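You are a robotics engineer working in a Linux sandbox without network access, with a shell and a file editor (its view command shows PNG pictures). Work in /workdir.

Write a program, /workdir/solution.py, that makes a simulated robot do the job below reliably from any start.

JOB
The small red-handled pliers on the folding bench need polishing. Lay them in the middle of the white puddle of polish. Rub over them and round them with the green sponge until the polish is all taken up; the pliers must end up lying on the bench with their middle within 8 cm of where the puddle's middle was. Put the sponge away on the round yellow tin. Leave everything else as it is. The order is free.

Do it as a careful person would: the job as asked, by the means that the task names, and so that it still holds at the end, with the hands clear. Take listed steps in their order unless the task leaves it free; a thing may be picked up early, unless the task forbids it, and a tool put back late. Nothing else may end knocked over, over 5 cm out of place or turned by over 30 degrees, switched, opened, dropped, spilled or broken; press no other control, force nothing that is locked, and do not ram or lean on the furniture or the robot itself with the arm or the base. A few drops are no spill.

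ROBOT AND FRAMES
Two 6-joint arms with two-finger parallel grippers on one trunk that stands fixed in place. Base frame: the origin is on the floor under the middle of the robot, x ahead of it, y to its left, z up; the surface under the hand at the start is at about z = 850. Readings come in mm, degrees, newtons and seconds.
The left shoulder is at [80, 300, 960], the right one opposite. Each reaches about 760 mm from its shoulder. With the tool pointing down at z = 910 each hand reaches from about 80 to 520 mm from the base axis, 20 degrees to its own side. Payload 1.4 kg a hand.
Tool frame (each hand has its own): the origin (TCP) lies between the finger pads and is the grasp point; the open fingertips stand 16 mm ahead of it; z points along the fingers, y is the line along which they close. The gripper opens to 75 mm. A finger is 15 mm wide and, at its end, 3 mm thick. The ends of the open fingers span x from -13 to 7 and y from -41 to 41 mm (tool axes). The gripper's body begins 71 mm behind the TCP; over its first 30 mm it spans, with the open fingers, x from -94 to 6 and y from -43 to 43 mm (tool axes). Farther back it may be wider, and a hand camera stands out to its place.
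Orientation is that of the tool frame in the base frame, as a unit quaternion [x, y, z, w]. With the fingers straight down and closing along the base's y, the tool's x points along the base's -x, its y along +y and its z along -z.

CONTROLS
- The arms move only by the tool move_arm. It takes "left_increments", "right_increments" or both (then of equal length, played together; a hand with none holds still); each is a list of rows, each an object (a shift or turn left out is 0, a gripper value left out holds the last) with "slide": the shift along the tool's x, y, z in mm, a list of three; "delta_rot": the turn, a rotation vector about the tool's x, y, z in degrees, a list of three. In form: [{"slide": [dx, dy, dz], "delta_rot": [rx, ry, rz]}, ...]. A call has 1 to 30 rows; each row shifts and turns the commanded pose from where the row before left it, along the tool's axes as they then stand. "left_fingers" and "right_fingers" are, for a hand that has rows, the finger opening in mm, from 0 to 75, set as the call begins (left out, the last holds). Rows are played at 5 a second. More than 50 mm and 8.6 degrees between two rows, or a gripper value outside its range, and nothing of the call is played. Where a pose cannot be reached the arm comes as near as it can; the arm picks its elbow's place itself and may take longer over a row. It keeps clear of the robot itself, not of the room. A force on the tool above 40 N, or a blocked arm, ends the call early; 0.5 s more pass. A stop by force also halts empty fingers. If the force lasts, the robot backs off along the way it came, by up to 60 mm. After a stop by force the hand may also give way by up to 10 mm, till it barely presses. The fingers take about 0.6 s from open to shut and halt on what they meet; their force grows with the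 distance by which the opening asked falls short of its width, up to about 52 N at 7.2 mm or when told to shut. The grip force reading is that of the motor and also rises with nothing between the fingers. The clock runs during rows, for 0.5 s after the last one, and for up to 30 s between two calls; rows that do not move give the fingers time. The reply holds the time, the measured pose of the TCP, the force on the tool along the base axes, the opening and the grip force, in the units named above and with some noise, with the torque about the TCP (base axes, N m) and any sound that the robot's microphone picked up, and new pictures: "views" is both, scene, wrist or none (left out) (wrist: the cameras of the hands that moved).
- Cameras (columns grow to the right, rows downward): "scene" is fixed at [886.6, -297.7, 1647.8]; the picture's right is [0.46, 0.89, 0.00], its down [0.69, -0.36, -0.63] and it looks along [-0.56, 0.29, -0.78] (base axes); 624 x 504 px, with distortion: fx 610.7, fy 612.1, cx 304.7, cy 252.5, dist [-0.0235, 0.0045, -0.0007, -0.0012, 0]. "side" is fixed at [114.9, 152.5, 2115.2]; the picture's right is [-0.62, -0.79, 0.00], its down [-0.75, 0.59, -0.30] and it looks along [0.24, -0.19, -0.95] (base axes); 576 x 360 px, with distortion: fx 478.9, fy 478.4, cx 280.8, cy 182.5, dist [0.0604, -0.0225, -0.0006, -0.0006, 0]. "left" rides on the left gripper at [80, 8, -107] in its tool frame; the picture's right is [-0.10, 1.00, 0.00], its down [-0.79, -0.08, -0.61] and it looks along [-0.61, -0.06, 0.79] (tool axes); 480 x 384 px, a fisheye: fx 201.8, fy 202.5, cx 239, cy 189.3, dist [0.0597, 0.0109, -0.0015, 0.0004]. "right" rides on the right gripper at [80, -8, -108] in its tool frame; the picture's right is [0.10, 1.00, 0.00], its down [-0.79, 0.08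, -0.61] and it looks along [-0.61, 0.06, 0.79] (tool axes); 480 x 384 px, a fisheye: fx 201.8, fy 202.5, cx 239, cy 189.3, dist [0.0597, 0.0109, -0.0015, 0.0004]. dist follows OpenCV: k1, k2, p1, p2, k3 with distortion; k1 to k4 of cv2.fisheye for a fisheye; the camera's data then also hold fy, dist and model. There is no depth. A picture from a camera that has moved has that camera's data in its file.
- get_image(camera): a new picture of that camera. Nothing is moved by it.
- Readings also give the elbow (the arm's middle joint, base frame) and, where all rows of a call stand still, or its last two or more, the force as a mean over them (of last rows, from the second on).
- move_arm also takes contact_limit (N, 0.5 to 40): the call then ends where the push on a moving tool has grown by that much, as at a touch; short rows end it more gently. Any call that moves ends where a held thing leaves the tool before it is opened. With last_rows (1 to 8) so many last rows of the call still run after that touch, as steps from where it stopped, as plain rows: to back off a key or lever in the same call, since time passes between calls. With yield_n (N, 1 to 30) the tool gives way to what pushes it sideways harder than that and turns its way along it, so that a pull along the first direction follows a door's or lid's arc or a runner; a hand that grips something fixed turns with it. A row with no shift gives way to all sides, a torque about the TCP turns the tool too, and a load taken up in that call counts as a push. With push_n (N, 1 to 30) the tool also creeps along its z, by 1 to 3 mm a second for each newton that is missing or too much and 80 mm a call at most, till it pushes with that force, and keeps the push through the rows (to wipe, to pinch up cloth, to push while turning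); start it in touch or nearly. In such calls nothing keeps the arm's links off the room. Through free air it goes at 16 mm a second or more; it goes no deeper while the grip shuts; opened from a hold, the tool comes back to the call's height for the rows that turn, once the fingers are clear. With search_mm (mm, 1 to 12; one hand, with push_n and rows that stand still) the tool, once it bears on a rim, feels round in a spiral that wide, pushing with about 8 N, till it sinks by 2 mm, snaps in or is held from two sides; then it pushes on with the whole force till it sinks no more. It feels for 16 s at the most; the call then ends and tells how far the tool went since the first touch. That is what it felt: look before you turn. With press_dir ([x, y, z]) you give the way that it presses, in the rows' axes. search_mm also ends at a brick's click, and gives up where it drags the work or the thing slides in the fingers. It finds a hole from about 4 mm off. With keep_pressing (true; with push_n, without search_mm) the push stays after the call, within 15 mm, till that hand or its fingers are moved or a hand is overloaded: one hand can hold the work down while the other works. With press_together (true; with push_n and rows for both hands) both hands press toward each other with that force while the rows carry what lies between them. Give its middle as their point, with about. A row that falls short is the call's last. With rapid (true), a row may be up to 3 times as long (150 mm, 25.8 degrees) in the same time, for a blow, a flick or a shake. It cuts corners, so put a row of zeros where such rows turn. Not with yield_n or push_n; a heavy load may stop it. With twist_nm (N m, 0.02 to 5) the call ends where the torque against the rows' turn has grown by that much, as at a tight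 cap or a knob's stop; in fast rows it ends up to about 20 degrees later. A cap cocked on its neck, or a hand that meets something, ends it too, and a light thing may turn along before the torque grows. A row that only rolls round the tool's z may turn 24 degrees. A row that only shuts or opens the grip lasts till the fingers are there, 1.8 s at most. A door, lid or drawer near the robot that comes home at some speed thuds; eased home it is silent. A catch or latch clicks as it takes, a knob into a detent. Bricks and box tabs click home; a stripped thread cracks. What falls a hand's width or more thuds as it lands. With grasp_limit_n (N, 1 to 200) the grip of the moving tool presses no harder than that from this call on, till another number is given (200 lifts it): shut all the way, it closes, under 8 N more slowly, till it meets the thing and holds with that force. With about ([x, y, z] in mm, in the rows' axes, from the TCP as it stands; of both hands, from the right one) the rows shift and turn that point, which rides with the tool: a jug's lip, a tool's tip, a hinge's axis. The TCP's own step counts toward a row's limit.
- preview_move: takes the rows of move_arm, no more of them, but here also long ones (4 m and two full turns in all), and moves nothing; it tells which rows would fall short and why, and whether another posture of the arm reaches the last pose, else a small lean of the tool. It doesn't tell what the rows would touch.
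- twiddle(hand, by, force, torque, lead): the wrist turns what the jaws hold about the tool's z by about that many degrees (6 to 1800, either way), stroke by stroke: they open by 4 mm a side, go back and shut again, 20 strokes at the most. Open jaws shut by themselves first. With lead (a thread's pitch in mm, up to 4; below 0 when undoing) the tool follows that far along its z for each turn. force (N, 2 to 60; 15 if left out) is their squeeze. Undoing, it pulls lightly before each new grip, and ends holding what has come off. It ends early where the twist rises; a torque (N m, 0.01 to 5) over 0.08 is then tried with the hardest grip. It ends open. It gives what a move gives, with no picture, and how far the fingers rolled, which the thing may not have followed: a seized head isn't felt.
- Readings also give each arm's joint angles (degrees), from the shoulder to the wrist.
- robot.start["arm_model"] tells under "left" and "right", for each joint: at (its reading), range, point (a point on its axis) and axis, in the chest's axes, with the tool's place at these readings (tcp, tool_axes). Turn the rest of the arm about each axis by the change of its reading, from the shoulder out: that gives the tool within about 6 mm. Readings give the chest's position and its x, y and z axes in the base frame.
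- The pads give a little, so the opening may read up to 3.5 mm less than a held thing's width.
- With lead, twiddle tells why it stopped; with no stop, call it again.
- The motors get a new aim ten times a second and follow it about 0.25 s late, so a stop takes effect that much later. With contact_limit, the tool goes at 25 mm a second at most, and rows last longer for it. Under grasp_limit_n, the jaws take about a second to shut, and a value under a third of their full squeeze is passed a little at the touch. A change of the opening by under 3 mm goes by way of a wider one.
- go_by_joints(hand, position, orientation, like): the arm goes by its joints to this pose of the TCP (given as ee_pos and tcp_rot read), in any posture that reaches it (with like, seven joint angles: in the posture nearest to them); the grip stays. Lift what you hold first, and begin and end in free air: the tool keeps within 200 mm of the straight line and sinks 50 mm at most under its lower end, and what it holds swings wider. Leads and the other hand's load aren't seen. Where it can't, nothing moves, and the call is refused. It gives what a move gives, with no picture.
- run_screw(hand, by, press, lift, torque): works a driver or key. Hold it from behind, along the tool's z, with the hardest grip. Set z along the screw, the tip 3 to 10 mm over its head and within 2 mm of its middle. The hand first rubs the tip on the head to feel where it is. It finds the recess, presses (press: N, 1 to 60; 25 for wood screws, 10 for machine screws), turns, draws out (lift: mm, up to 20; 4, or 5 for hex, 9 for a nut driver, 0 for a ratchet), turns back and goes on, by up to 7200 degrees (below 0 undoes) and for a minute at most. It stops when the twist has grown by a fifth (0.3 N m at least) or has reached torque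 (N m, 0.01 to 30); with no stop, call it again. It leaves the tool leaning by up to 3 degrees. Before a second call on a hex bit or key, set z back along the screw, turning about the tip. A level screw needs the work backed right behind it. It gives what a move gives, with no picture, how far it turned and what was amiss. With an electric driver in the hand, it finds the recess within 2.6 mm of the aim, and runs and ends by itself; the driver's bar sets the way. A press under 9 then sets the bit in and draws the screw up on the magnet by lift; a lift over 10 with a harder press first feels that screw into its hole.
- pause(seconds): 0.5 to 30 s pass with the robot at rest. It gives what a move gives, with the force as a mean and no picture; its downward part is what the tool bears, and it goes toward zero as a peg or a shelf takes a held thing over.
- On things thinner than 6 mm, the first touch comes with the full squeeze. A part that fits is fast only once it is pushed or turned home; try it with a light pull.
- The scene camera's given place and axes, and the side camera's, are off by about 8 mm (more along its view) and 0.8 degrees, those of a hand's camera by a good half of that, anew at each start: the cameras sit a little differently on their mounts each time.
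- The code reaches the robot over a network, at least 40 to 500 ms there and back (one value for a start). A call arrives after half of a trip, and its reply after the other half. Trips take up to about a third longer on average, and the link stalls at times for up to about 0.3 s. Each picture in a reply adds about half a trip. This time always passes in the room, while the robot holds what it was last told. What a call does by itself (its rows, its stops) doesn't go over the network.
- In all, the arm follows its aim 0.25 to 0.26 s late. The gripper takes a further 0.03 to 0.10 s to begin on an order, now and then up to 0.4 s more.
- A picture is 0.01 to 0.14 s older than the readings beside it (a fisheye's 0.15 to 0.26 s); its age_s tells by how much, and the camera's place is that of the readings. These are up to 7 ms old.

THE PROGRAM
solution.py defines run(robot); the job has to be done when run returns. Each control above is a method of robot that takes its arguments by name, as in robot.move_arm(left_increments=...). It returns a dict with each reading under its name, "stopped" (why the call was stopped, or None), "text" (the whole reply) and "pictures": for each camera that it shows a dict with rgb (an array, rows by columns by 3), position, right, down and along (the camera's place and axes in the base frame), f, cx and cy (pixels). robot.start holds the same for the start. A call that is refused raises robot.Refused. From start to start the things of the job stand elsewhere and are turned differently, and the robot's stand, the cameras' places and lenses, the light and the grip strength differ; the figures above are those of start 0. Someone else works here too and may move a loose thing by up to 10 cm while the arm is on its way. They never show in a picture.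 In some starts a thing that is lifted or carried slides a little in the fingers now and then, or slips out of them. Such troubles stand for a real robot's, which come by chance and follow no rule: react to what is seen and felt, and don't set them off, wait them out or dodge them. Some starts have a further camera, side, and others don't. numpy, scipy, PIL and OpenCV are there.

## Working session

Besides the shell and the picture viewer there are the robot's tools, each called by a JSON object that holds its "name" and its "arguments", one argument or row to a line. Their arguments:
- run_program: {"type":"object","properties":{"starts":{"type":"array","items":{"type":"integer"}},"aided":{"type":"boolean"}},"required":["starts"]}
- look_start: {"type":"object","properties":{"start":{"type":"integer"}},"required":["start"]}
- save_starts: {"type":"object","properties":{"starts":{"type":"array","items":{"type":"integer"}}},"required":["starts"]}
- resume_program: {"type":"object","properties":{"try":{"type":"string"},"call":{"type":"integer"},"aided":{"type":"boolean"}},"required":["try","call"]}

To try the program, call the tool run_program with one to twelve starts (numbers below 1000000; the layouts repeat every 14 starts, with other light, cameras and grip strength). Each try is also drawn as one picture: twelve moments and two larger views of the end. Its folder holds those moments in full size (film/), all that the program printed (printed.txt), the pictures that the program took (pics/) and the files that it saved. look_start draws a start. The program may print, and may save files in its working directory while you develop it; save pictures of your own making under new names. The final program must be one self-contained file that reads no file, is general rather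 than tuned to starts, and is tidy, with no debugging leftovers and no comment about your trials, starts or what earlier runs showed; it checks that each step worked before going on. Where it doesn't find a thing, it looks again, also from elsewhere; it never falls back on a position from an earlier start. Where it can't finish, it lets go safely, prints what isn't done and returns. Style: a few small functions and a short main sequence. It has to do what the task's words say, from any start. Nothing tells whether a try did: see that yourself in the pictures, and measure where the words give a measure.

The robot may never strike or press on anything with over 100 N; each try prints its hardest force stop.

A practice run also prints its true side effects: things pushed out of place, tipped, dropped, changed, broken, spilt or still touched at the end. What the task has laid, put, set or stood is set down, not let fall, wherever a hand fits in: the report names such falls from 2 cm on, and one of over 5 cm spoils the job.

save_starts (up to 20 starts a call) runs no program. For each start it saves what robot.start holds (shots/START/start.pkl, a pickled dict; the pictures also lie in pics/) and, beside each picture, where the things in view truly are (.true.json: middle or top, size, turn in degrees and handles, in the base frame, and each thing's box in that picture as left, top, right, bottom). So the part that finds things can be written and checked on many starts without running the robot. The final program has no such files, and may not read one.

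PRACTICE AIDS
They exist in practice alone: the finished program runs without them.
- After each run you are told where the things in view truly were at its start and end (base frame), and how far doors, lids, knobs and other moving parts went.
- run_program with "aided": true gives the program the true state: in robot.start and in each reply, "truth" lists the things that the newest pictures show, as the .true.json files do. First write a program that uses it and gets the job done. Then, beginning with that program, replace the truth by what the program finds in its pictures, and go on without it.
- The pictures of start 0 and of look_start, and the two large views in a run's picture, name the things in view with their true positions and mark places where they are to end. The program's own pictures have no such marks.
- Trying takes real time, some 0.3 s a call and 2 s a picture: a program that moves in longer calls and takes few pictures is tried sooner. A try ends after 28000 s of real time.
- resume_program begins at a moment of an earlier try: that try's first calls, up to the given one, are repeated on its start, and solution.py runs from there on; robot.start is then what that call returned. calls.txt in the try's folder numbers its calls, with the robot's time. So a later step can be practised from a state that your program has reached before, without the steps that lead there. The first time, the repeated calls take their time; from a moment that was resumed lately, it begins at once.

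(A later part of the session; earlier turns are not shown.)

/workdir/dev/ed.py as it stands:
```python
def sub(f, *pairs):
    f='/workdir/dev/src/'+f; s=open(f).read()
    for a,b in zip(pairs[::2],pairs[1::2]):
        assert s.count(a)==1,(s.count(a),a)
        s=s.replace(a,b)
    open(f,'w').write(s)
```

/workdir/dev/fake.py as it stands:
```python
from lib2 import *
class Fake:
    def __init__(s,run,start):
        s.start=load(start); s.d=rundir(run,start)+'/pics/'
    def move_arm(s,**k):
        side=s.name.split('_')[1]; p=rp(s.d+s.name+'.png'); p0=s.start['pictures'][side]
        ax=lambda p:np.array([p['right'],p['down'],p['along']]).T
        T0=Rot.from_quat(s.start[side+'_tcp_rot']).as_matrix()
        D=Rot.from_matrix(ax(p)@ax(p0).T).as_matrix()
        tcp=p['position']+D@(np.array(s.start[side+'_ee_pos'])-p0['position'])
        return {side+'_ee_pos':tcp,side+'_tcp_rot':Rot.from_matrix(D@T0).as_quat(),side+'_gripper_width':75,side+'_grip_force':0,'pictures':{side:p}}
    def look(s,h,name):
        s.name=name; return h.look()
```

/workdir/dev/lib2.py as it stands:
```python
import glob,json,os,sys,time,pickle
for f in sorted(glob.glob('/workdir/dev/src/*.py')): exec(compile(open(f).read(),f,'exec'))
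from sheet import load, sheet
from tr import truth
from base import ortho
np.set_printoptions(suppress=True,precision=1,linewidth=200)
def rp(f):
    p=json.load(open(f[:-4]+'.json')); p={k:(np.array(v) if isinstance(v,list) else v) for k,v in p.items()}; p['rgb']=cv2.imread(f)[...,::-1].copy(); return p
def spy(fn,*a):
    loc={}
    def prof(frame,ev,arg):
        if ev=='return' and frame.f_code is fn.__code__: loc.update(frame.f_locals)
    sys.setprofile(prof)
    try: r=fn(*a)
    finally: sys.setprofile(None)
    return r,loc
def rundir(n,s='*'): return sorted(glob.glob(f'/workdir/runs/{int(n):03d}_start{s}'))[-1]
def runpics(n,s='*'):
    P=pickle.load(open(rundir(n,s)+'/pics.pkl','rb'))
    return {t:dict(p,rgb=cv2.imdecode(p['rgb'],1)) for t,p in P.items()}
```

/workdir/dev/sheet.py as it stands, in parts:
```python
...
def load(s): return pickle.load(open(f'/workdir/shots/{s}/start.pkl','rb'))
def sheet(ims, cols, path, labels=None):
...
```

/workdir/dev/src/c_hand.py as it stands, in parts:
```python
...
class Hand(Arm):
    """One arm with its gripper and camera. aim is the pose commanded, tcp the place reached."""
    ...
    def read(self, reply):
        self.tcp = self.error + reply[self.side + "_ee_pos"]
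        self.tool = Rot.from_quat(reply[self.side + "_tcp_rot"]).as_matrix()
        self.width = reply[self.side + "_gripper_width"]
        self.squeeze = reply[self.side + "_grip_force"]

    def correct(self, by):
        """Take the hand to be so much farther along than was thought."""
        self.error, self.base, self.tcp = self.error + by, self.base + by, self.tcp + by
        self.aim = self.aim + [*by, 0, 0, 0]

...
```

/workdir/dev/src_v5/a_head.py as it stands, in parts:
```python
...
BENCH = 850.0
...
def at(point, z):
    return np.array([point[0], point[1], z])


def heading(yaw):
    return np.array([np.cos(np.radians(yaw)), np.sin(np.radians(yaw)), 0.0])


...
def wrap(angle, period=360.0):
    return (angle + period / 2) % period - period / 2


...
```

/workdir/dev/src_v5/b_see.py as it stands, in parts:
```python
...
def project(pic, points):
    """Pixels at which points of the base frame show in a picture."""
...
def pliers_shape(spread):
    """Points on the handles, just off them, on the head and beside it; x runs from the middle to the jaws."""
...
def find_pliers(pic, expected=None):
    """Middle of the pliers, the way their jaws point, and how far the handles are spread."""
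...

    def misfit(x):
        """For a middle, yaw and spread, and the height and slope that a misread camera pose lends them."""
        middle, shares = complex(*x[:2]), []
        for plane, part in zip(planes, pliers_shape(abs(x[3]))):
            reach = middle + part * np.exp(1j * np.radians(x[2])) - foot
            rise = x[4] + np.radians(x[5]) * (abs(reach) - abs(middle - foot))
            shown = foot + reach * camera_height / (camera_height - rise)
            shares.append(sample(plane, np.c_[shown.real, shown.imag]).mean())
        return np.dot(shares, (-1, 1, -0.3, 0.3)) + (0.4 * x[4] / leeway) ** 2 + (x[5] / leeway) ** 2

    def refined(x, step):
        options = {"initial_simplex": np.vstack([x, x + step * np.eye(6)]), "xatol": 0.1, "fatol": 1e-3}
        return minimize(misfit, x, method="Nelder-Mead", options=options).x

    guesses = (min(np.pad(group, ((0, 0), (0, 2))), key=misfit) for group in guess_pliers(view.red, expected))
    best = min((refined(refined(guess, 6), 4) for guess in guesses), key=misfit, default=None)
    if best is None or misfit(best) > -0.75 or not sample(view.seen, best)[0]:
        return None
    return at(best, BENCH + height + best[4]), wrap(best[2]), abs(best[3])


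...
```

```bash
cd /workdir/dev; cat > v.py <<'EOF'
from fake import *
f=Fake(31,120); h=Hand(f,'right')
f.look(h,'014_right');f.look(h,'016_right')
h.correct(np.array([0,-10,-8.]))
exp=find_pliers(rp(f.d+'071_side.png'))
def draw(p,x,col,im,S):
    foot, ch = complex(*p["position"][:2]), p["position"][2]-858
    m=complex(*x[:2])
    for part,c in zip(pliers_shape(abs(x[3])),[(0,255,0),(0,0,255),(255,255,0),(255,0,255)]):
        reach=m+part*np.exp(1j*np.radians(x[2]))-foot
        rise=x[4]+np.radians(x[5])*(abs(reach)-abs(m-foot)); sh=foot+reach*ch/(ch-rise)
        for u in project(p,np.c_[sh.real,sh.imag,np.full(len(sh),858)]): cv2.circle(im,tuple(((u+.5)*S).astype(int)),2,c,-1)
ims=[]
for k in ['061_right','075_right','083_right']:
    p=f.look(h,k); e=exp if k!='061_right' else find_pliers(rp(f.d+'057_side.png'))
    r,l=spy(find_pliers,p,e); mf=l['misfit']
    res=[]
    for sp in (0,4,8,12,16,20):
        b=min((minimize(lambda y:mf(np.r_[y[:3],sp,y[3:]]),y0,method='Nelder-Mead',options={'initial_simplex':np.vstack([y0,y0+5*np.eye(5)])}) for y0 in [np.r_[l['best'][:2]+d*heading(l['best'][2])[:2],l['best'][2],z,0] for z in (-10,5,20) for d in (-15,0,15)]),key=lambda r:r.fun)
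        print(k,sp,b.x,round(b.fun,3)); res.append(np.r_[b.x[:3],sp,b.x[3:]])
    for x in (l['best'],res[4 if k!='061_right' else 0]):
        im=cv2.resize(p['rgb'],None,fx=3,fy=3); draw(p,x,0,im,3); ims.append(im[60:520,520:980])
sheet(ims[::2]+ims[1::2],3,'/workdir/my/a.png')
EOF
python3 v.py
```

```text
061_right 0 [587.4 -13.6  50.7  13.6   5.8] -1.027
061_right 4 [598.    2.1  50.    5.   10.4] -0.926
061_right 8 [608.4  17.7  49.4  -4.   13.7] -0.805
061_right 12 [615.6  29.1  48.3 -15.   13.3] -0.672
061_right 16 [584.5 -34.5  59.4  22.1   2.1] -0.639
061_right 20 [587.2 -33.2  60.9  20.9   2.6] -0.633
075_right 0 [636.2   7.3  59.3  31.1 -13.8] -0.861
075_right 4 [638.6  10.6  59.4  27.7  -9. ] -0.894
075_right 8 [633.7   2.8  60.4  29.7  -0.7] -0.996
075_right 12 [638.9  11.7  61.2  22.5   2.8] -0.998
075_right 16 [644.4  20.5  61.7  15.    6.7] -0.97
075_right 20 [649.7  28.1  61.5   7.8  10.4] -0.911
083_right 0 [633.9   5.5  59.5  28.6 -11. ] -0.887
083_right 4 [627.1  -5.   60.5  32.   -3.6] -0.981
083_right 8 [632.7   4.1  61.   26.1   0.4] -1.001
083_right 12 [637.3  11.7  61.5  20.4   3.7] -0.997
083_right 16 [642.7  20.3  61.9  14.1   6.7] -0.965
083_right 20 [646.6  26.3  62.1   6.7   7.8] -0.864
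```

View /workdir/my/a.png

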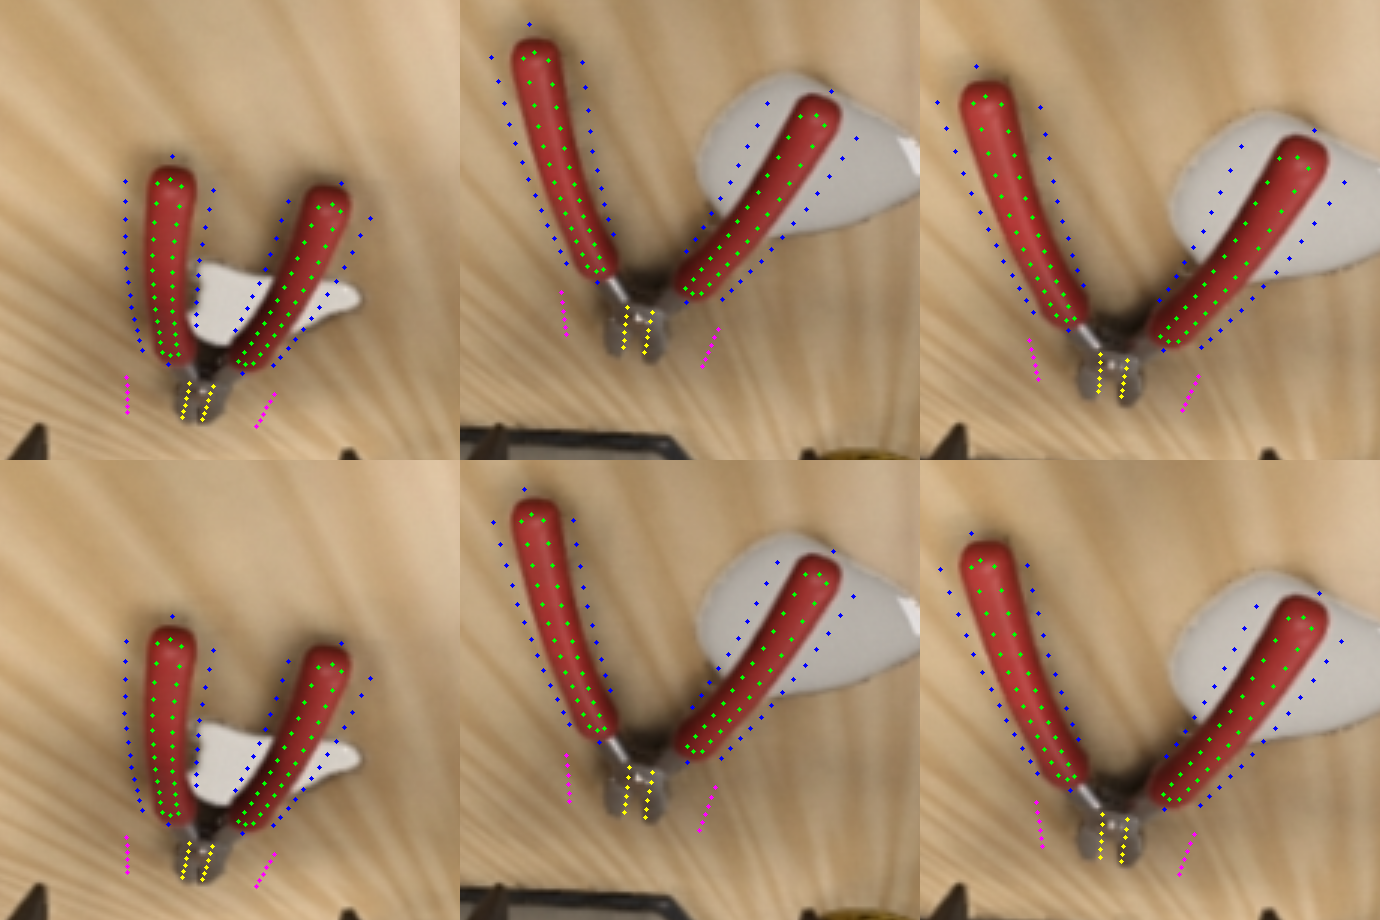

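```bash
cd /workdir/dev; cat t_fp2.py; nproc; grep -h "find_pliers" ../runs/030_start29/log.txt | head -8 | cut -c1-200; ls -d ../runs/*/pics.pkl | cut -d/ -f3 | cut -d_ -f1 | uniq -c | tr '\n' ' '
```

```text
from lib2 import *
from multiprocessing import Pool
from t_pud import true_pud
old={}; exec(open('/tmp/a_old.py').read()+open('/tmp/b_old.py').read(),old)
def job(s):
    P=load(s)['pictures']; T=truth(s); o=[]
    for c in ('scene','side'):
        pu,l=spy(find_puddle,P[c]); pu0,l0=spy(old['find_puddle'],P[c])
        if pu is None or apart(pu,true_pud(s))>45: o.append((s,c,'no puddle',pu,pu0)); continue
        if l['best']<0.1: o.append((s,c,'score',round(l0['best'],2),round(l['best'],2)))
        e=pu[:2]-true_pud(s); G=GRID-e
        A=(apart(GRID,pu+[0,-20,0])<110)&(apart(G,T['sponge']['centre'])>100)&(apart(G,T['wax tin']['centre'])>70)&(G[...,0]>true_pud(s)[0]-110)
        M=np.any([apart(G,q)<36 for q in pliers_parts(np.array(T['pliers']['centre']),T['pliers']['yaw'],0)[1]],axis=0)
        a,b=old['find_polish'](P[c],A,M),find_polish(P[c],A,M)
        fa,fb=(apart(a,pu)>38).sum(),(apart(b,pu)>38).sum()
        if fa or fb: o.append((s,c,'false',int(fa),int(fb),b[apart(b,pu)>38].mean(0) if fb else 0))
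        if len(b)-fb<0.7*(len(a)-fa): o.append((s,c,'lost',int(len(a)-fa),int(len(b)-fb)))
    return o
with Pool(2) as p:
    for o in p.map(job,list(range(60))+list(range(1000,1140))):
        for r in o: print(*r)
2
7/5/14   find_pliers <7_side> -> ([ 411.4 -190.4  858. ],-166.1,0.0)
9/5/17     find_pliers <9_side> -> ([ 411.4 -190.5  858. ],-166.1,0.0)
12/12/26         find_pliers <12_right> -> ([ 412.2 -184.5  870.3],-164.7,0.0)
14/15/30         find_pliers <14_right> -> ([ 409.3 -190.6  858.6],-164.9,0.0)
28/38/67     find_pliers <28_side> -> ([531.7 -15.9 858. ],-136.0,0.3)
41/62/115     find_pliers <41_side> -> ([531.7 -15.6 858. ],-136.1,0.2)
44/68/134       find_pliers <44_right> -> ([532.2  -9.4 865.5],-134.3,0.0)
46/70/145       find_pliers <46_right> -> ([529.5 -16.9 858.4],-133.9,0.0)
      1 008       1 009       4 010       6 013      10 016       7 017       4 018       4 019       8 020      12 021      10 029       8 030 
```

```bash
cd /workdir/dev; cat > /tmp/e.py <<'EOF'
from ed import sub
sub("b_see.py", '''    def misfit(x):
        """For a middle, yaw and spread, and the height and slope that a misread camera pose lends them."""
        middle, shares = complex(*x[:2]), []
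''', '''    def middle_of(x):
        return foot + (complex(*x[:2]) - foot) * (1 - x[4] / camera_height)

    def misfit(x):
        """For a middle as shown, yaw and spread, and the height and slope that a misread camera pose lends them."""
        middle, shares = middle_of(x), []
''', '''        return np.dot(shares, (-1, 1, -0.3, 0.3)) + (0.4 * x[4] / leeway) ** 2 + (x[5] / leeway) ** 2
''', '''        surprise = 0.4 * x[4] / leeway, x[5] / leeway, (abs(x[3]) - expected[2]) / 20 if expected else 0
        return np.dot(shares, (-1, 1, -0.3, 0.3)) + np.dot(surprise, surprise)
''', '''    return at(best, BENCH + height + best[4]), wrap(best[2]), abs(best[3])
''', '''    middle = middle_of(best)
    return np.array([middle.real, middle.imag, BENCH + height + best[4]]), wrap(best[2]), abs(best[3])
''')
EOF
PYTHONPATH=. python3 /tmp/e.py
cat > t_wp.py <<'EOF'
from lib2 import *
import re
from multiprocessing import Pool
old={}; exec(open('src_v5/a_head.py').read()+open('src_v5/b_see.py').read(),old)
def job(d):
    P=runpics(d.split('/')[-1][:3],d.split('start')[1]); o=[]; exp=None
    for l in open(d+'/log.txt'):
        m=re.search(r'find_pliers <(\w+)> -> (.*)',l)
        if not m: continue
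        v=[float(x) for x in re.findall(r'-?\d+\.\d*',m[2])]
        if m[1].endswith(('side','scene')):
            if v: exp=(np.array(v[:3]),v[3],v[4])
            continue
        a,la=spy(old['find_pliers'],P[m[1]],exp); b,lb=spy(find_pliers,P[m[1]],exp)
        o.append((d[-12:],m[1],exp[2],None if a is None else np.r_[a],None if b is None else np.r_[b],la['misfit'](la['best']),lb['misfit'](lb['best']),np.r_[exp]))
    return o
D=[d for n in sys.argv[1:] for d in sorted(glob.glob(f'/workdir/runs/{int(n):03d}_start*'))]
with Pool(2) as p: R=[r for o in p.map(job,D,1) for r in o]
pickle.dump(R,open('/tmp/R.pkl','wb'))
d=[]
for r in R:
    if r[3] is None or r[4] is None or abs(r[3]-r[4])[:3].max()>4 or r[2]>4: print(r[0],r[1],r[2],None if r[3] is None else r[3]-r[7],None if r[4] is None else r[4]-r[7],round(r[5],2),round(r[6],2))
    if r[3] is not None and r[4] is not None: d.append(np.r_[(r[4]-r[3])[:3],100*(r[6]-r[5])])
print(len(R),np.mean(d,0),np.std(d,0))
EOF
time python3 t_wp.py 21 29 30
```

```text
multiprocessing.pool.RemoteTraceback: 
"""
Traceback (most recent call last):
  File "/workdir/dev/t_wp.py", line 15, in job
    o.append((d[-12:],m[1],exp[2],None if a is None else np.r_[a],None if b is None else np.r_[b],la['misfit'](la['best']),lb['misfit'](lb['best']),np.r_[exp]))
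                           ~~~^^^
TypeError: 'NoneType' object is not subscriptable
"""

The above exception was the direct cause of the following exception:

Traceback (most recent call last):
  File "/workdir/dev/t_wp.py", line 18, in <module>
    with Pool(2) as p: R=[r for o in p.map(job,D,1) for r in o]
                                     ~~~~~^^^^^^^^^
TypeError: 'NoneType' object is not subscriptable

real	5m8.487s
user	9m40.307s
sys	0m3.883s
```

```bash
cd /workdir/dev; sed -i 's/^        a,la=spy/        if exp is None: continue\n        a,la=spy/' t_wp.py; time python3 t_wp.py 21 29 30
```

```text
021_start100 14_right 0.1 None None -0.64 -0.62
021_start100 16_right 0.1 None None -0.61 -0.61
021_start101 14_right 0.3 None None -0.61 -0.61
021_start101 16_right 0.3 None None -0.63 -0.63
021_start101 21_right 27.1 [-1.6  5.   2.3 -2.5 -3.4] [-1.3  5.5 -0.7 -1.9 -0.5] -0.89 -0.89
021_start101 23_right 27.1 [-4.   0.4  5.2 -2.  -6.6] [ 3.  -0.4 -4.3 -2.  -0.7] -0.86 -0.85
021_start102 17_right 2.1 None None -0.49 -0.49
021_start102 19_right 2.1 None None -0.53 -0.46
021_start102 24_right 29.2 [ 2.7 15.2  3.4  0.4 -7.5] [ 3.8 17.1 -3.6  0.2 -1.9] -1.03 -1.0
021_start102 26_right 29.2 [-1.3 -1.2  2.1 -0.1 -9.1] [ 0.9  2.  -6.5  0.4 -1.8] -0.99 -0.94
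021_start102 84_right 0.8 [-3.9 -2.7 -3.4 -0.3 -0.8] [ 0.9  0.9 -0.7 -0.8 -0.8] -0.9 -0.87
021_start104 182_right 1.0 None None -0.32 -0.3
021_start104 189_left 28.2 [-15.1   1.5  10.3  -1.1  -3.2] [-12.3  -4.8   6.1  -0.8  -1.2] -1.06 -1.05
021_start104 191_left 28.2 [-3.8  4.6  1.  -1.  -4.5] [ 0.4 -3.2 -2.6 -0.7 -1.9] -0.95 -0.93
021_start106 68_left 0.0 None None -0.81 -0.81
021_start106 76_left 0.0 None None -0.81 -0.81
021_start106 82_left 0.0 None None -0.81 -0.81
021_start106 92_left 0.0 [-3.4 14.4  3.4 -5.6  6.3] [-3.6  9.5  9.  -3.8  0.6] -0.81 -0.8
021_start106 105_left 1.4 [ 7.2 17.   7.5 10.8  3.5] [ 6.7 13.2 13.  11.3  1. ] -0.92 -0.91
021_start106 138_right 0.0 None None -0.79 -0.8
021_start106 140_right 0.0 None None -0.81 -0.8
021_start106 142_right 0.0 None None -0.66 -0.66
021_start106 144_right 0.0 None None -0.68 -0.68
021_start106 150_right 0.0 None None -0.8 -0.81
021_start106 152_right 0.0 None None -0.8 -0.8
021_start106 154_right 0.0 None None -0.66 -0.66
021_start106 156_right 0.0 None None -0.68 -0.68
021_start106 162_right 0.0 None None -0.8 -0.8
021_start106 164_right 0.0 None None -0.8 -0.8
021_start106 166_right 0.0 None None -0.66 -0.66
021_start106 168_right 0.0 None None -0.68 -0.68
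021_start106 174_right 0.0 None None -0.79 -0.72
021_start106 176_right 0.0 None None -0.8 -0.8
021_start106 178_right 0.0 None None -0.66 -0.66
021_start106 180_right 0.0 None None -0.68 -0.68
021_start106 186_right 0.0 None None -0.81 -0.8
021_start106 188_right 0.0 None None -0.78 -0.8
021_start106 190_right 0.0 None None -0.66 -0.66
021_start106 192_right 0.0 None None -0.68 -0.68
021_start106 198_right 0.0 [-57.5  49.4   6.9 -18.8  10.9] None -0.81 -0.77
021_start106 200_right 0.0 None None -0.66 -0.66
021_start106 202_right 0.0 None None -0.66 -0.66
021_start106 204_right 0.0 None None -0.68 -0.68
021_start106 210_right 0.0 None None -0.8 -0.81
021_start106 212_right 0.0 None None -0.79 -0.8
021_start106 214_right 0.0 None None -0.66 -0.66
021_start106 216_right 0.0 None None -0.68 -0.68
021_start106 221_right 0.0 None None -0.79 -0.8
021_start106 223_right 0.0 None None -0.66 -0.8
021_start106 225_right 0.0 None None -0.66 -0.66
021_start106 227_right 0.0 None None -0.68 -0.68
021_start106 233_right 0.0 None None -0.75 -0.78
021_start106 235_right 0.0 None None -0.66 -0.66
021_start106 237_right 0.0 None None -0.66 -0.66
021_start106 239_right 0.0 None None -0.68 -0.68
021_start106 245_right 0.0 [-85.7  51.9   8.9  14.8   4.6] None -0.77 -0.8
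021_start106 247_right 0.0 None None -0.79 -0.78
021_start106 249_right 0.0 None None -0.66 -0.66
021_start106 251_right 0.0 None None -0.68 -0.68
021_start106 257_right 0.0 None None -0.81 -0.81
021_start106 259_right 0.0 None None -0.74 -0.78
021_start106 261_right 0.0 None None -0.66 -0.66
021_start106 263_right 0.0 None None -0.68 -0.68
021_start106 269_right 0.0 None None -0.81 -0.81
021_start106 271_right 0.0 None None -0.73 -0.79
021_start106 273_right 0.0 None None -0.66 -0.66
021_start106 275_right 0.0 None None -0.68 -0.68
021_start106 281_right 0.0 None None -0.81 -0.81
021_start106 283_right 0.0 None None -0.75 -0.75
021_start106 285_right 0.0 None None -0.66 -0.66
021_start106 287_right 0.0 None None -0.68 -0.68
021_start106 293_right 0.0 None None -0.81 -0.81
021_start106 295_right 0.0 None None -0.8 -0.8
021_start106 297_right 0.0 None None -0.66 -0.66
021_start106 299_right 0.0 None None -0.68 -0.68
021_start106 307_right 0.0 None None -0.81 -0.81
021_start106 309_right 0.0 None None -0.8 -0.8
021_start106 311_right 0.0 None None -0.66 -0.66
021_start106 313_right 0.0 None None -0.68 -0.68
021_start106 322_right 0.0 None None -0.81 -0.81
021_start106 324_right 0.0 None None -0.76 -0.79
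021_start106 326_right 0.0 None None -0.66 -0.66
021_start106 328_right 0.0 None None -0.68 -0.68
021_start106 337_right 0.0 None None -0.81 -0.81
021_start106 339_right 0.0 [-21.6  48.7   9.  -49.7   0.2] None -0.8 -0.8
021_start106 341_right 0.0 None None -0.66 -0.66
021_start106 343_right 0.0 None None -0.68 -0.68
021_start106 352_right 0.0 None None -0.81 -0.81
021_start106 354_right 0.0 None None -0.73 -0.72
021_start106 356_right 0.0 None None -0.66 -0.66
021_start106 358_right 0.0 None None -0.68 -0.68
021_start106 367_right 0.0 None None -0.81 -0.81
021_start106 369_right 0.0 None None -0.71 -0.71
021_start106 371_right 0.0 None None -0.66 -0.66
021_start106 373_right 0.0 None None -0.68 -0.68
021_start106 382_right 0.0 None None -0.81 -0.81
021_start106 384_right 0.0 None None -0.73 -0.72
021_start106 386_right 0.0 None None -0.66 -0.66
021_start106 388_right 0.0 None None -0.68 -0.68
021_start106 397_right 0.0 None None -0.81 -0.81
021_start106 399_right 0.0 None None -0.69 -0.73
021_start106 401_right 0.0 None None -0.66 -0.66
021_start106 403_right 0.0 None None -0.68 -0.68
021_start106 427_right 0.0 None None -0.71 -0.77
021_start106 429_right 0.0 None None -0.67 -0.66
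021_start106 431_right 0.0 None None -0.66 -0.66
021_start106 433_right 0.0 None None -0.69 -0.68
021_start106 436_left 0.0 None None -0.66 -0.66
021_start106 438_left 0.0 None None -0.66 -0.66
021_start106 440_left 0.0 None None -0.68 -0.68
021_start106 442_left 0.0 None None -0.66 -0.66
021_start106 447_right 0.0 None None -0.81 -0.81
021_start106 449_right 0.0 None None -0.66 -0.51
021_start106 451_right 0.0 None None -0.66 -0.66
021_start106 453_right 0.0 None None -0.68 -0.68
021_start106 456_left 0.0 None None -0.66 -0.66
021_start106 458_left 0.0 None None -0.66 -0.66
021_start106 460_left 0.0 None None -0.68 -0.68
021_start106 462_left 0.0 None None -0.66 -0.66
021_start106 467_right 0.0 [-49.4  44.1  10.5 -28.6  35.7] None -0.8 -0.75
021_start106 469_right 0.0 None None -0.66 -0.66
021_start106 471_right 0.0 None None -0.66 -0.66
021_start106 473_right 0.0 None None -0.68 -0.68
021_start106 476_left 0.0 None None -0.66 -0.66
021_start106 478_left 0.0 None None -0.66 -0.66
021_start106 480_left 0.0 None None -0.68 -0.68
021_start106 482_left 0.0 None None -0.66 -0.66
021_start106 487_right 0.0 None None -0.77 -0.78
021_start106 489_right 0.0 None None -0.67 -0.66
021_start106 491_right 0.0 None None -0.66 -0.66
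021_start106 493_right 0.0 None None -0.68 -0.68
021_start106 496_left 0.0 None None -0.66 -0.66
021_start106 498_left 0.0 None None -0.66 -0.66
021_start106 500_left 0.0 None None -0.68 -0.68
021_start106 502_left 0.0 None None -0.66 -0.66
021_start106 507_right 0.0 None None -0.73 -0.8
021_start106 509_right 0.0 None None -0.69 -0.67
021_start106 511_right 0.0 None None -0.66 -0.66
021_start106 513_right 0.0 None None -0.68 -0.68
021_start106 516_left 0.0 None None -0.66 -0.66
021_start106 518_left 0.0 None None -0.66 -0.66
021_start106 520_left 0.0 None None -0.68 -0.68
021_start106 522_left 0.0 None None -0.66 -0.66
021_start106 527_right 0.0 None None -0.73 -0.73
021_start106 529_right 0.0 None None -0.66 -0.66
021_start106 531_right 0.0 None None -0.66 -0.66
021_start106 533_right 0.0 None None -0.68 -0.68
021_start106 536_left 0.0 None None -0.66 -0.66
021_start106 538_left 0.0 None None -0.66 -0.66
021_start106 540_left 0.0 None None -0.68 -0.68
021_start106 542_left 0.0 None None -0.66 -0.66
021_start106 547_right 0.0 None None -0.81 -0.78
021_start106 549_right 0.0 None None -0.66 -0.8
021_start106 551_right 0.0 None None -0.66 -0.66
021_start106 553_right 0.0 None None -0.68 -0.68
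021_start106 556_left 0.0 None None -0.66 -0.66
021_start106 558_left 0.0 None None -0.66 -0.66
021_start106 560_left 0.0 None None -0.68 -0.68
021_start106 562_left 0.0 None None -0.66 -0.66
021_start110 14_right 1.0 None None -0.68 -0.67
021_start110 16_right 1.0 None None -0.68 -0.68
021_start110 21_right 27.3 [-9.6 -2.5  5.   3.5 -5.3] [-4.  -5.1 -4.   3.7 -0.9] -0.88 -0.87
021_start110 23_right 27.3 [ -9.1   3.7   8.    3.4 -11.7] [-20.6   8.8   3.    3.6  -0.5] -0.82 -0.76
021_start110 57_right 0.4 None None -0.62 -0.62
021_start111 14_right 0.8 None None -0.36 -0.36
021_start111 16_right 0.8 None None -0.56 -0.52
021_start111 53_right 1.0 [ -8.8  -5.4 -12.3   1.2  -1. ] [ -4.3  -1.5 -10.2   0.9  -1. ] -0.83 -0.85
029_start106 47_right 0.8 [ 7.3 15.3 12.7 -0.9 -0.8] [-3.6 -0.2 17.6 -2.3 -0.8] -1.01 -1.06
029_start106 53_right 0.8 [-4.8 -5.   3.4 -2.9 -0.8] [ 1.3  3.1  1.6 -2.  -0.8] -0.98 -0.92
29_start1074 164_right 1.4 None None -0.51 -0.44
29_start1074 179_right 1.4 None None -0.51 -0.44
29_start1099 16_right 1.2 None None -0.48 -0.47
/029_start16 49_right 0.4 [-5.2 -5.6 -3.   1.4 -0.4] [-0.7 -1.8  0.1  0.7 -0.4] -0.9 -0.9
/030_start16 122_right 0.1 [-6.2  0.5 -3.9  2.4 -0.1] [-1.1  0.6 -0.1  1.3 -0.1] -0.9 -0.87
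/030_start28 14_right 0.2 [ 4.5 -0.3 -2.1  0.4 -0.2] [ 0.5 -0.6  0.1  0.6 -0.2] -0.85 -0.85
/030_start28 48_right 0.4 [-5.8 -5.2 -2.5  0.9 -0.4] [-0.7 -2.1 -0.  -0.1 -0.4] -0.89 -0.88
/030_start31 14_right 0.2 None None -0.43 -0.45
/030_start31 16_right 0.2 None None -0.46 -0.38
/030_start31 21_right 26.8 [-2.7  6.   2.  -2.4 -3.9] [-0.8  7.3 -2.7 -2.2 -0.9] -0.96 -0.95
/030_start31 23_right 26.8 [-13.9  -4.8  11.3  -0.5  -7.9] [-11.8  -3.4   4.2  -0.1  -1.3] -0.87 -0.85
/030_start31 57_right 0.3 [-1.5 -6.  -4.4 -2.2 -0.3] [ 2.4 -1.6 -3.2 -1.7 -0.3] -0.86 -0.81
403 [ 0.3 -0.  -0.2  0.3] [1.6 1.6 1.6 0.9]
real	4m34.368s
user	8m45.835s
sys	0m3.658s
```

```bash
cd /workdir/dev; cat > drawp.py <<'EOF'
from fake import *
def draw(p,x,S=2,box=(40,520,240,720)):
    im=cv2.resize(p['rgb'],None,fx=S,fy=S)
    foot, ch = complex(*p["position"][:2]), p["position"][2]-858
    m=foot+(complex(*x[:2])-foot)*(1-x[4]/ch)
    for part,c in zip(pliers_shape(abs(x[3])),[(0,255,0),(0,0,255),(255,255,0),(255,0,255)]):
        reach=m+part*np.exp(1j*np.radians(x[2]))-foot
        rise=x[4]+np.radians(x[5])*(abs(reach)-abs(m-foot)); sh=foot+reach*ch/(ch-rise)
        for u in project(p,np.c_[sh.real,sh.imag,np.full(len(sh),858)]): cv2.circle(im,tuple(((u+.5)*S).astype(int)),2,c,-1)
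    return im[box[0]:box[1],box[2]:box[3]]
EOF
cat > v.py <<'EOF'
from drawp import *
R={(r[0].strip('/'),r[1]):r for r in pickle.load(open('/tmp/R.pkl','rb'))}
ims=[];lab=[]
for d,k in [('021_start110','23_right'),('030_start31','23_right'),('021_start101','23_right'),('029_start106','53_right'),('030_start31','57_right'),('021_start111','53_right')]:
    p=runpics(d[:3],d.split('start')[1])[k]; e=R[d,k][7]
    r,l=spy(find_pliers,p,(e[:3],e[3],e[4])); ims.append(draw(p,l['best'],1.5,(0,400,160,560))); lab.append(d+k); print(l['best'],round(l['misfit'](l['best']),2),p['position'])
sheet(ims,3,'/workdir/my/a.png',lab)
m=np.array([r[6] for r in R.values() if r[4] is not None and '21_start106' not in r[0]]); print(np.round(np.sort(m)[::-1][:25],2).tolist(),np.median(m))
EOF
python3 v.py
```

```text
[ 375.2 -144.2  -21.6   26.8    3.    -3.1] -0.76 [ 292.9 -116.6  955.3]
[ 443.9 -206.3   19.9   25.5    4.2    0.7] -0.85 [ 345.9 -246.4  966.9]
[ 432.6 -237.1   -7.9   26.4   -4.3   -1.6] -0.85 [ 331.1 -225.1  966.6]
[564.6 -19.1  49.1   0.    1.6   3.7] -0.92 [ 437.7 -188.   931. ]
[521.  -57.7  45.7   0.   -3.2  -1.2] -0.81 [ 386.8 -200.   932.5]
[491.8 -70.3  41.3  -0.  -10.2  -1.1] -0.85 [ 355.7 -197.1  953.3]
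[-0.76, -0.81, -0.85, -0.85, -0.85, -0.85, -0.85, -0.86, -0.86, -0.86, -0.87, -0.87, -0.87, -0.87, -0.87, -0.87, -0.88, -0.88, -0.88, -0.88, -0.88, -0.88, -0.88, -0.89, -0.89] -0.9768302673383783
```

View /workdir/my/a.png

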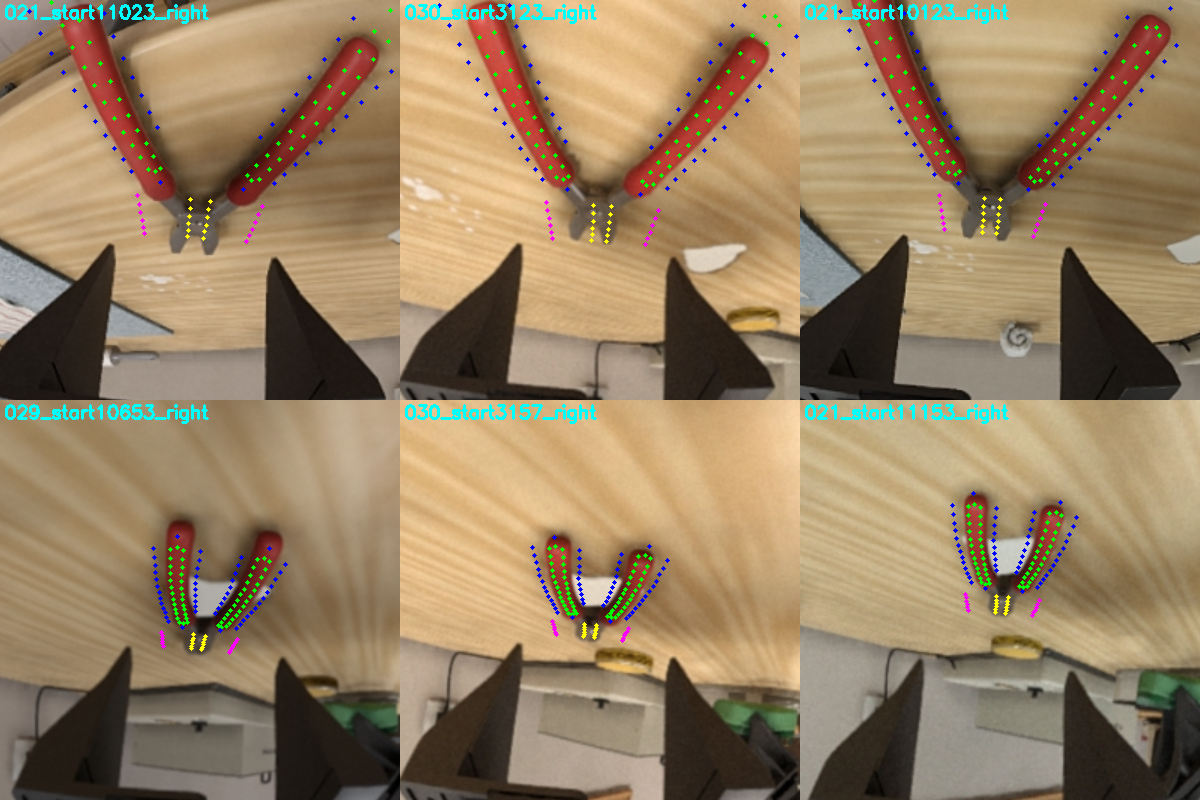

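```bash
cd /workdir/dev; cat > /tmp/e.py <<'EOF'
from ed import sub
sub("b_see.py", '''    best = min((refined(refined(guess, 6), 4) for guess in guesses), key=misfit, default=None)
''', '''    fits = (refined(x + slide * np.r_[heading(x[2]), 0, 0, 0], 4)
            for x in (refined(guess, 6) for guess in guesses) for slide in ((-15, 0, 15) if expected else (0,)))
    best = min(fits, key=misfit, default=None)
''')
EOF
PYTHONPATH=. python3 /tmp/e.py; time python3 v.py
```

```text
[ 386.  -148.8  -21.6   25.7   -1.     4.1] -0.78 [ 292.9 -116.6  955.3]
[ 449.5 -205.    19.    26.    -5.5   -1.7] -0.89 [ 345.9 -246.4  966.9]
[ 432.7 -237.1   -8.    26.4   -4.2   -1.6] -0.85 [ 331.1 -225.1  966.6]
[556.5 -29.4  48.6   0.    2.1   4.6] -0.93 [ 437.7 -188.   931. ]
[515.3 -64.2  45.2  -0.   -4.5  -4.4] -0.86 [ 386.8 -200.   932.5]
[491.4 -70.7  41.2   0.  -10.7  -1.3] -0.85 [ 355.7 -197.1  953.3]
[-0.76, -0.81, -0.85, -0.85, -0.85, -0.85, -0.85, -0.86, -0.86, -0.86, -0.87, -0.87, -0.87, -0.87, -0.87, -0.87, -0.88, -0.88, -0.88, -0.88, -0.88, -0.88, -0.88, -0.89, -0.89] -0.9768302673383783
real	0m7.946s
user	0m7.887s
sys	0m0.260s
```

View /workdir/my/a.png

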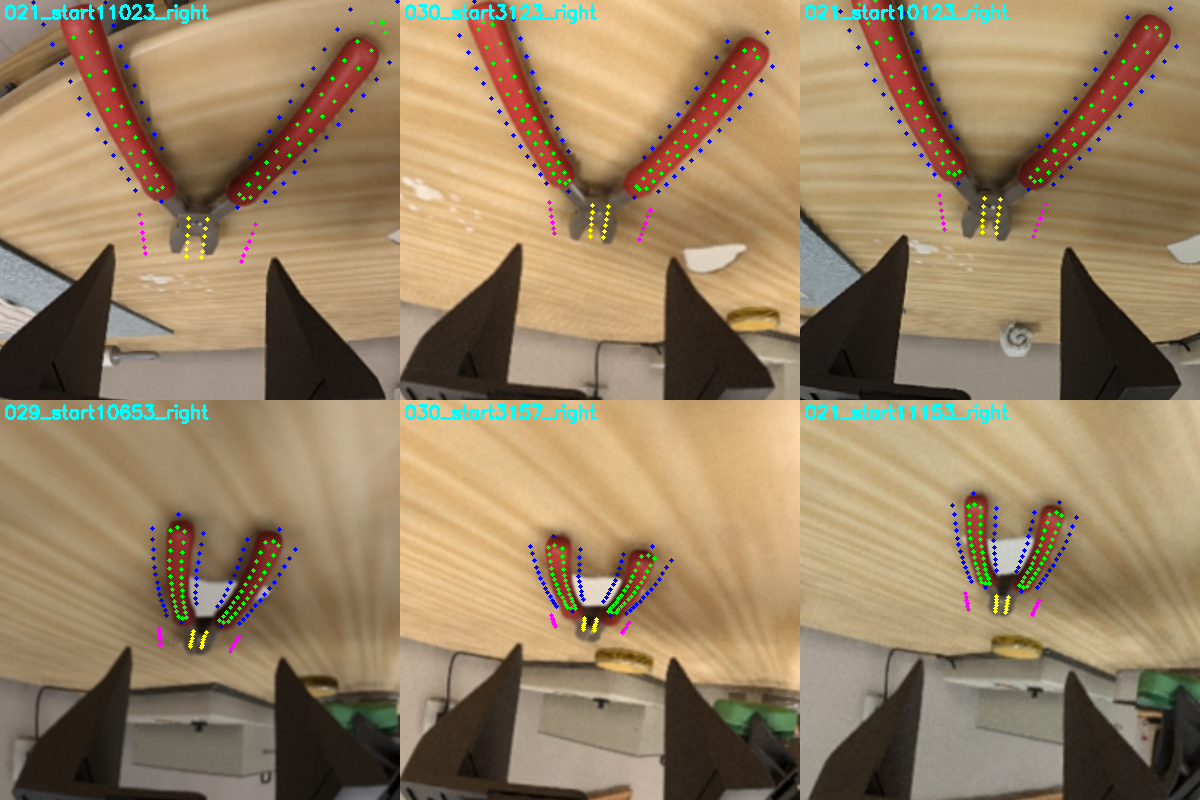

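```bash
cd /workdir/dev; cat > v2.py <<'EOF'
from drawp import *
R={(r[0].strip('/'),r[1]):r for r in pickle.load(open('/tmp/R.pkl','rb'))}
ims=[];lab=[]
for d,k in [('021_start110','23_right'),('021_start110','21_right'),('021_start101','23_right')]:
    p=runpics(d[:3],d.split('start')[1])[k]; e=R[d,k][7]
    r,l=spy(find_pliers,p,(e[:3],e[3],e[4])); v=l['view']
    j=int((e[1]+500)/2); im=np.uint8(np.dstack([v.red,l['metal'],~v.seen])*255)[0:130,j-65:j+65]
    ims.append(cv2.resize(im,None,fx=3,fy=3,interpolation=0)); print(v.gain,l['best'],l['misfit'](l['best']))
    rs=np.random.RandomState(0)
    b=min((l['refined'](l['refined'](l['best']+rs.randn(6)*[6,6,1,1,8,4],4),2) for _ in range(12)),key=l['misfit']); print(b,l['misfit'](b))
sheet(ims,3,'/workdir/my/a.png')
EOF
python3 v2.py
```

```text
[1.1 1.1 1. ] [ 386.  -148.8  -21.6   25.7   -1.     4.1] -0.7767422524450068
[ 390.  -150.2  -21.8   26.2   -8.9   -0.3] -0.805854158466354
[1.2 1.1 1. ] [ 386.4 -155.9  -21.5   26.4   -4.    -2.5] -0.8652343618473444
[ 386.4 -155.9  -21.5   26.4   -4.2   -2.4] -0.8652298337002406
[1.2 1.1 1.1] [ 432.7 -237.1   -8.    26.4   -4.2   -1.6] -0.8529859200547257
[ 432.7 -237.1   -8.    26.4   -4.2   -1.6] -0.8529978017178697
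```

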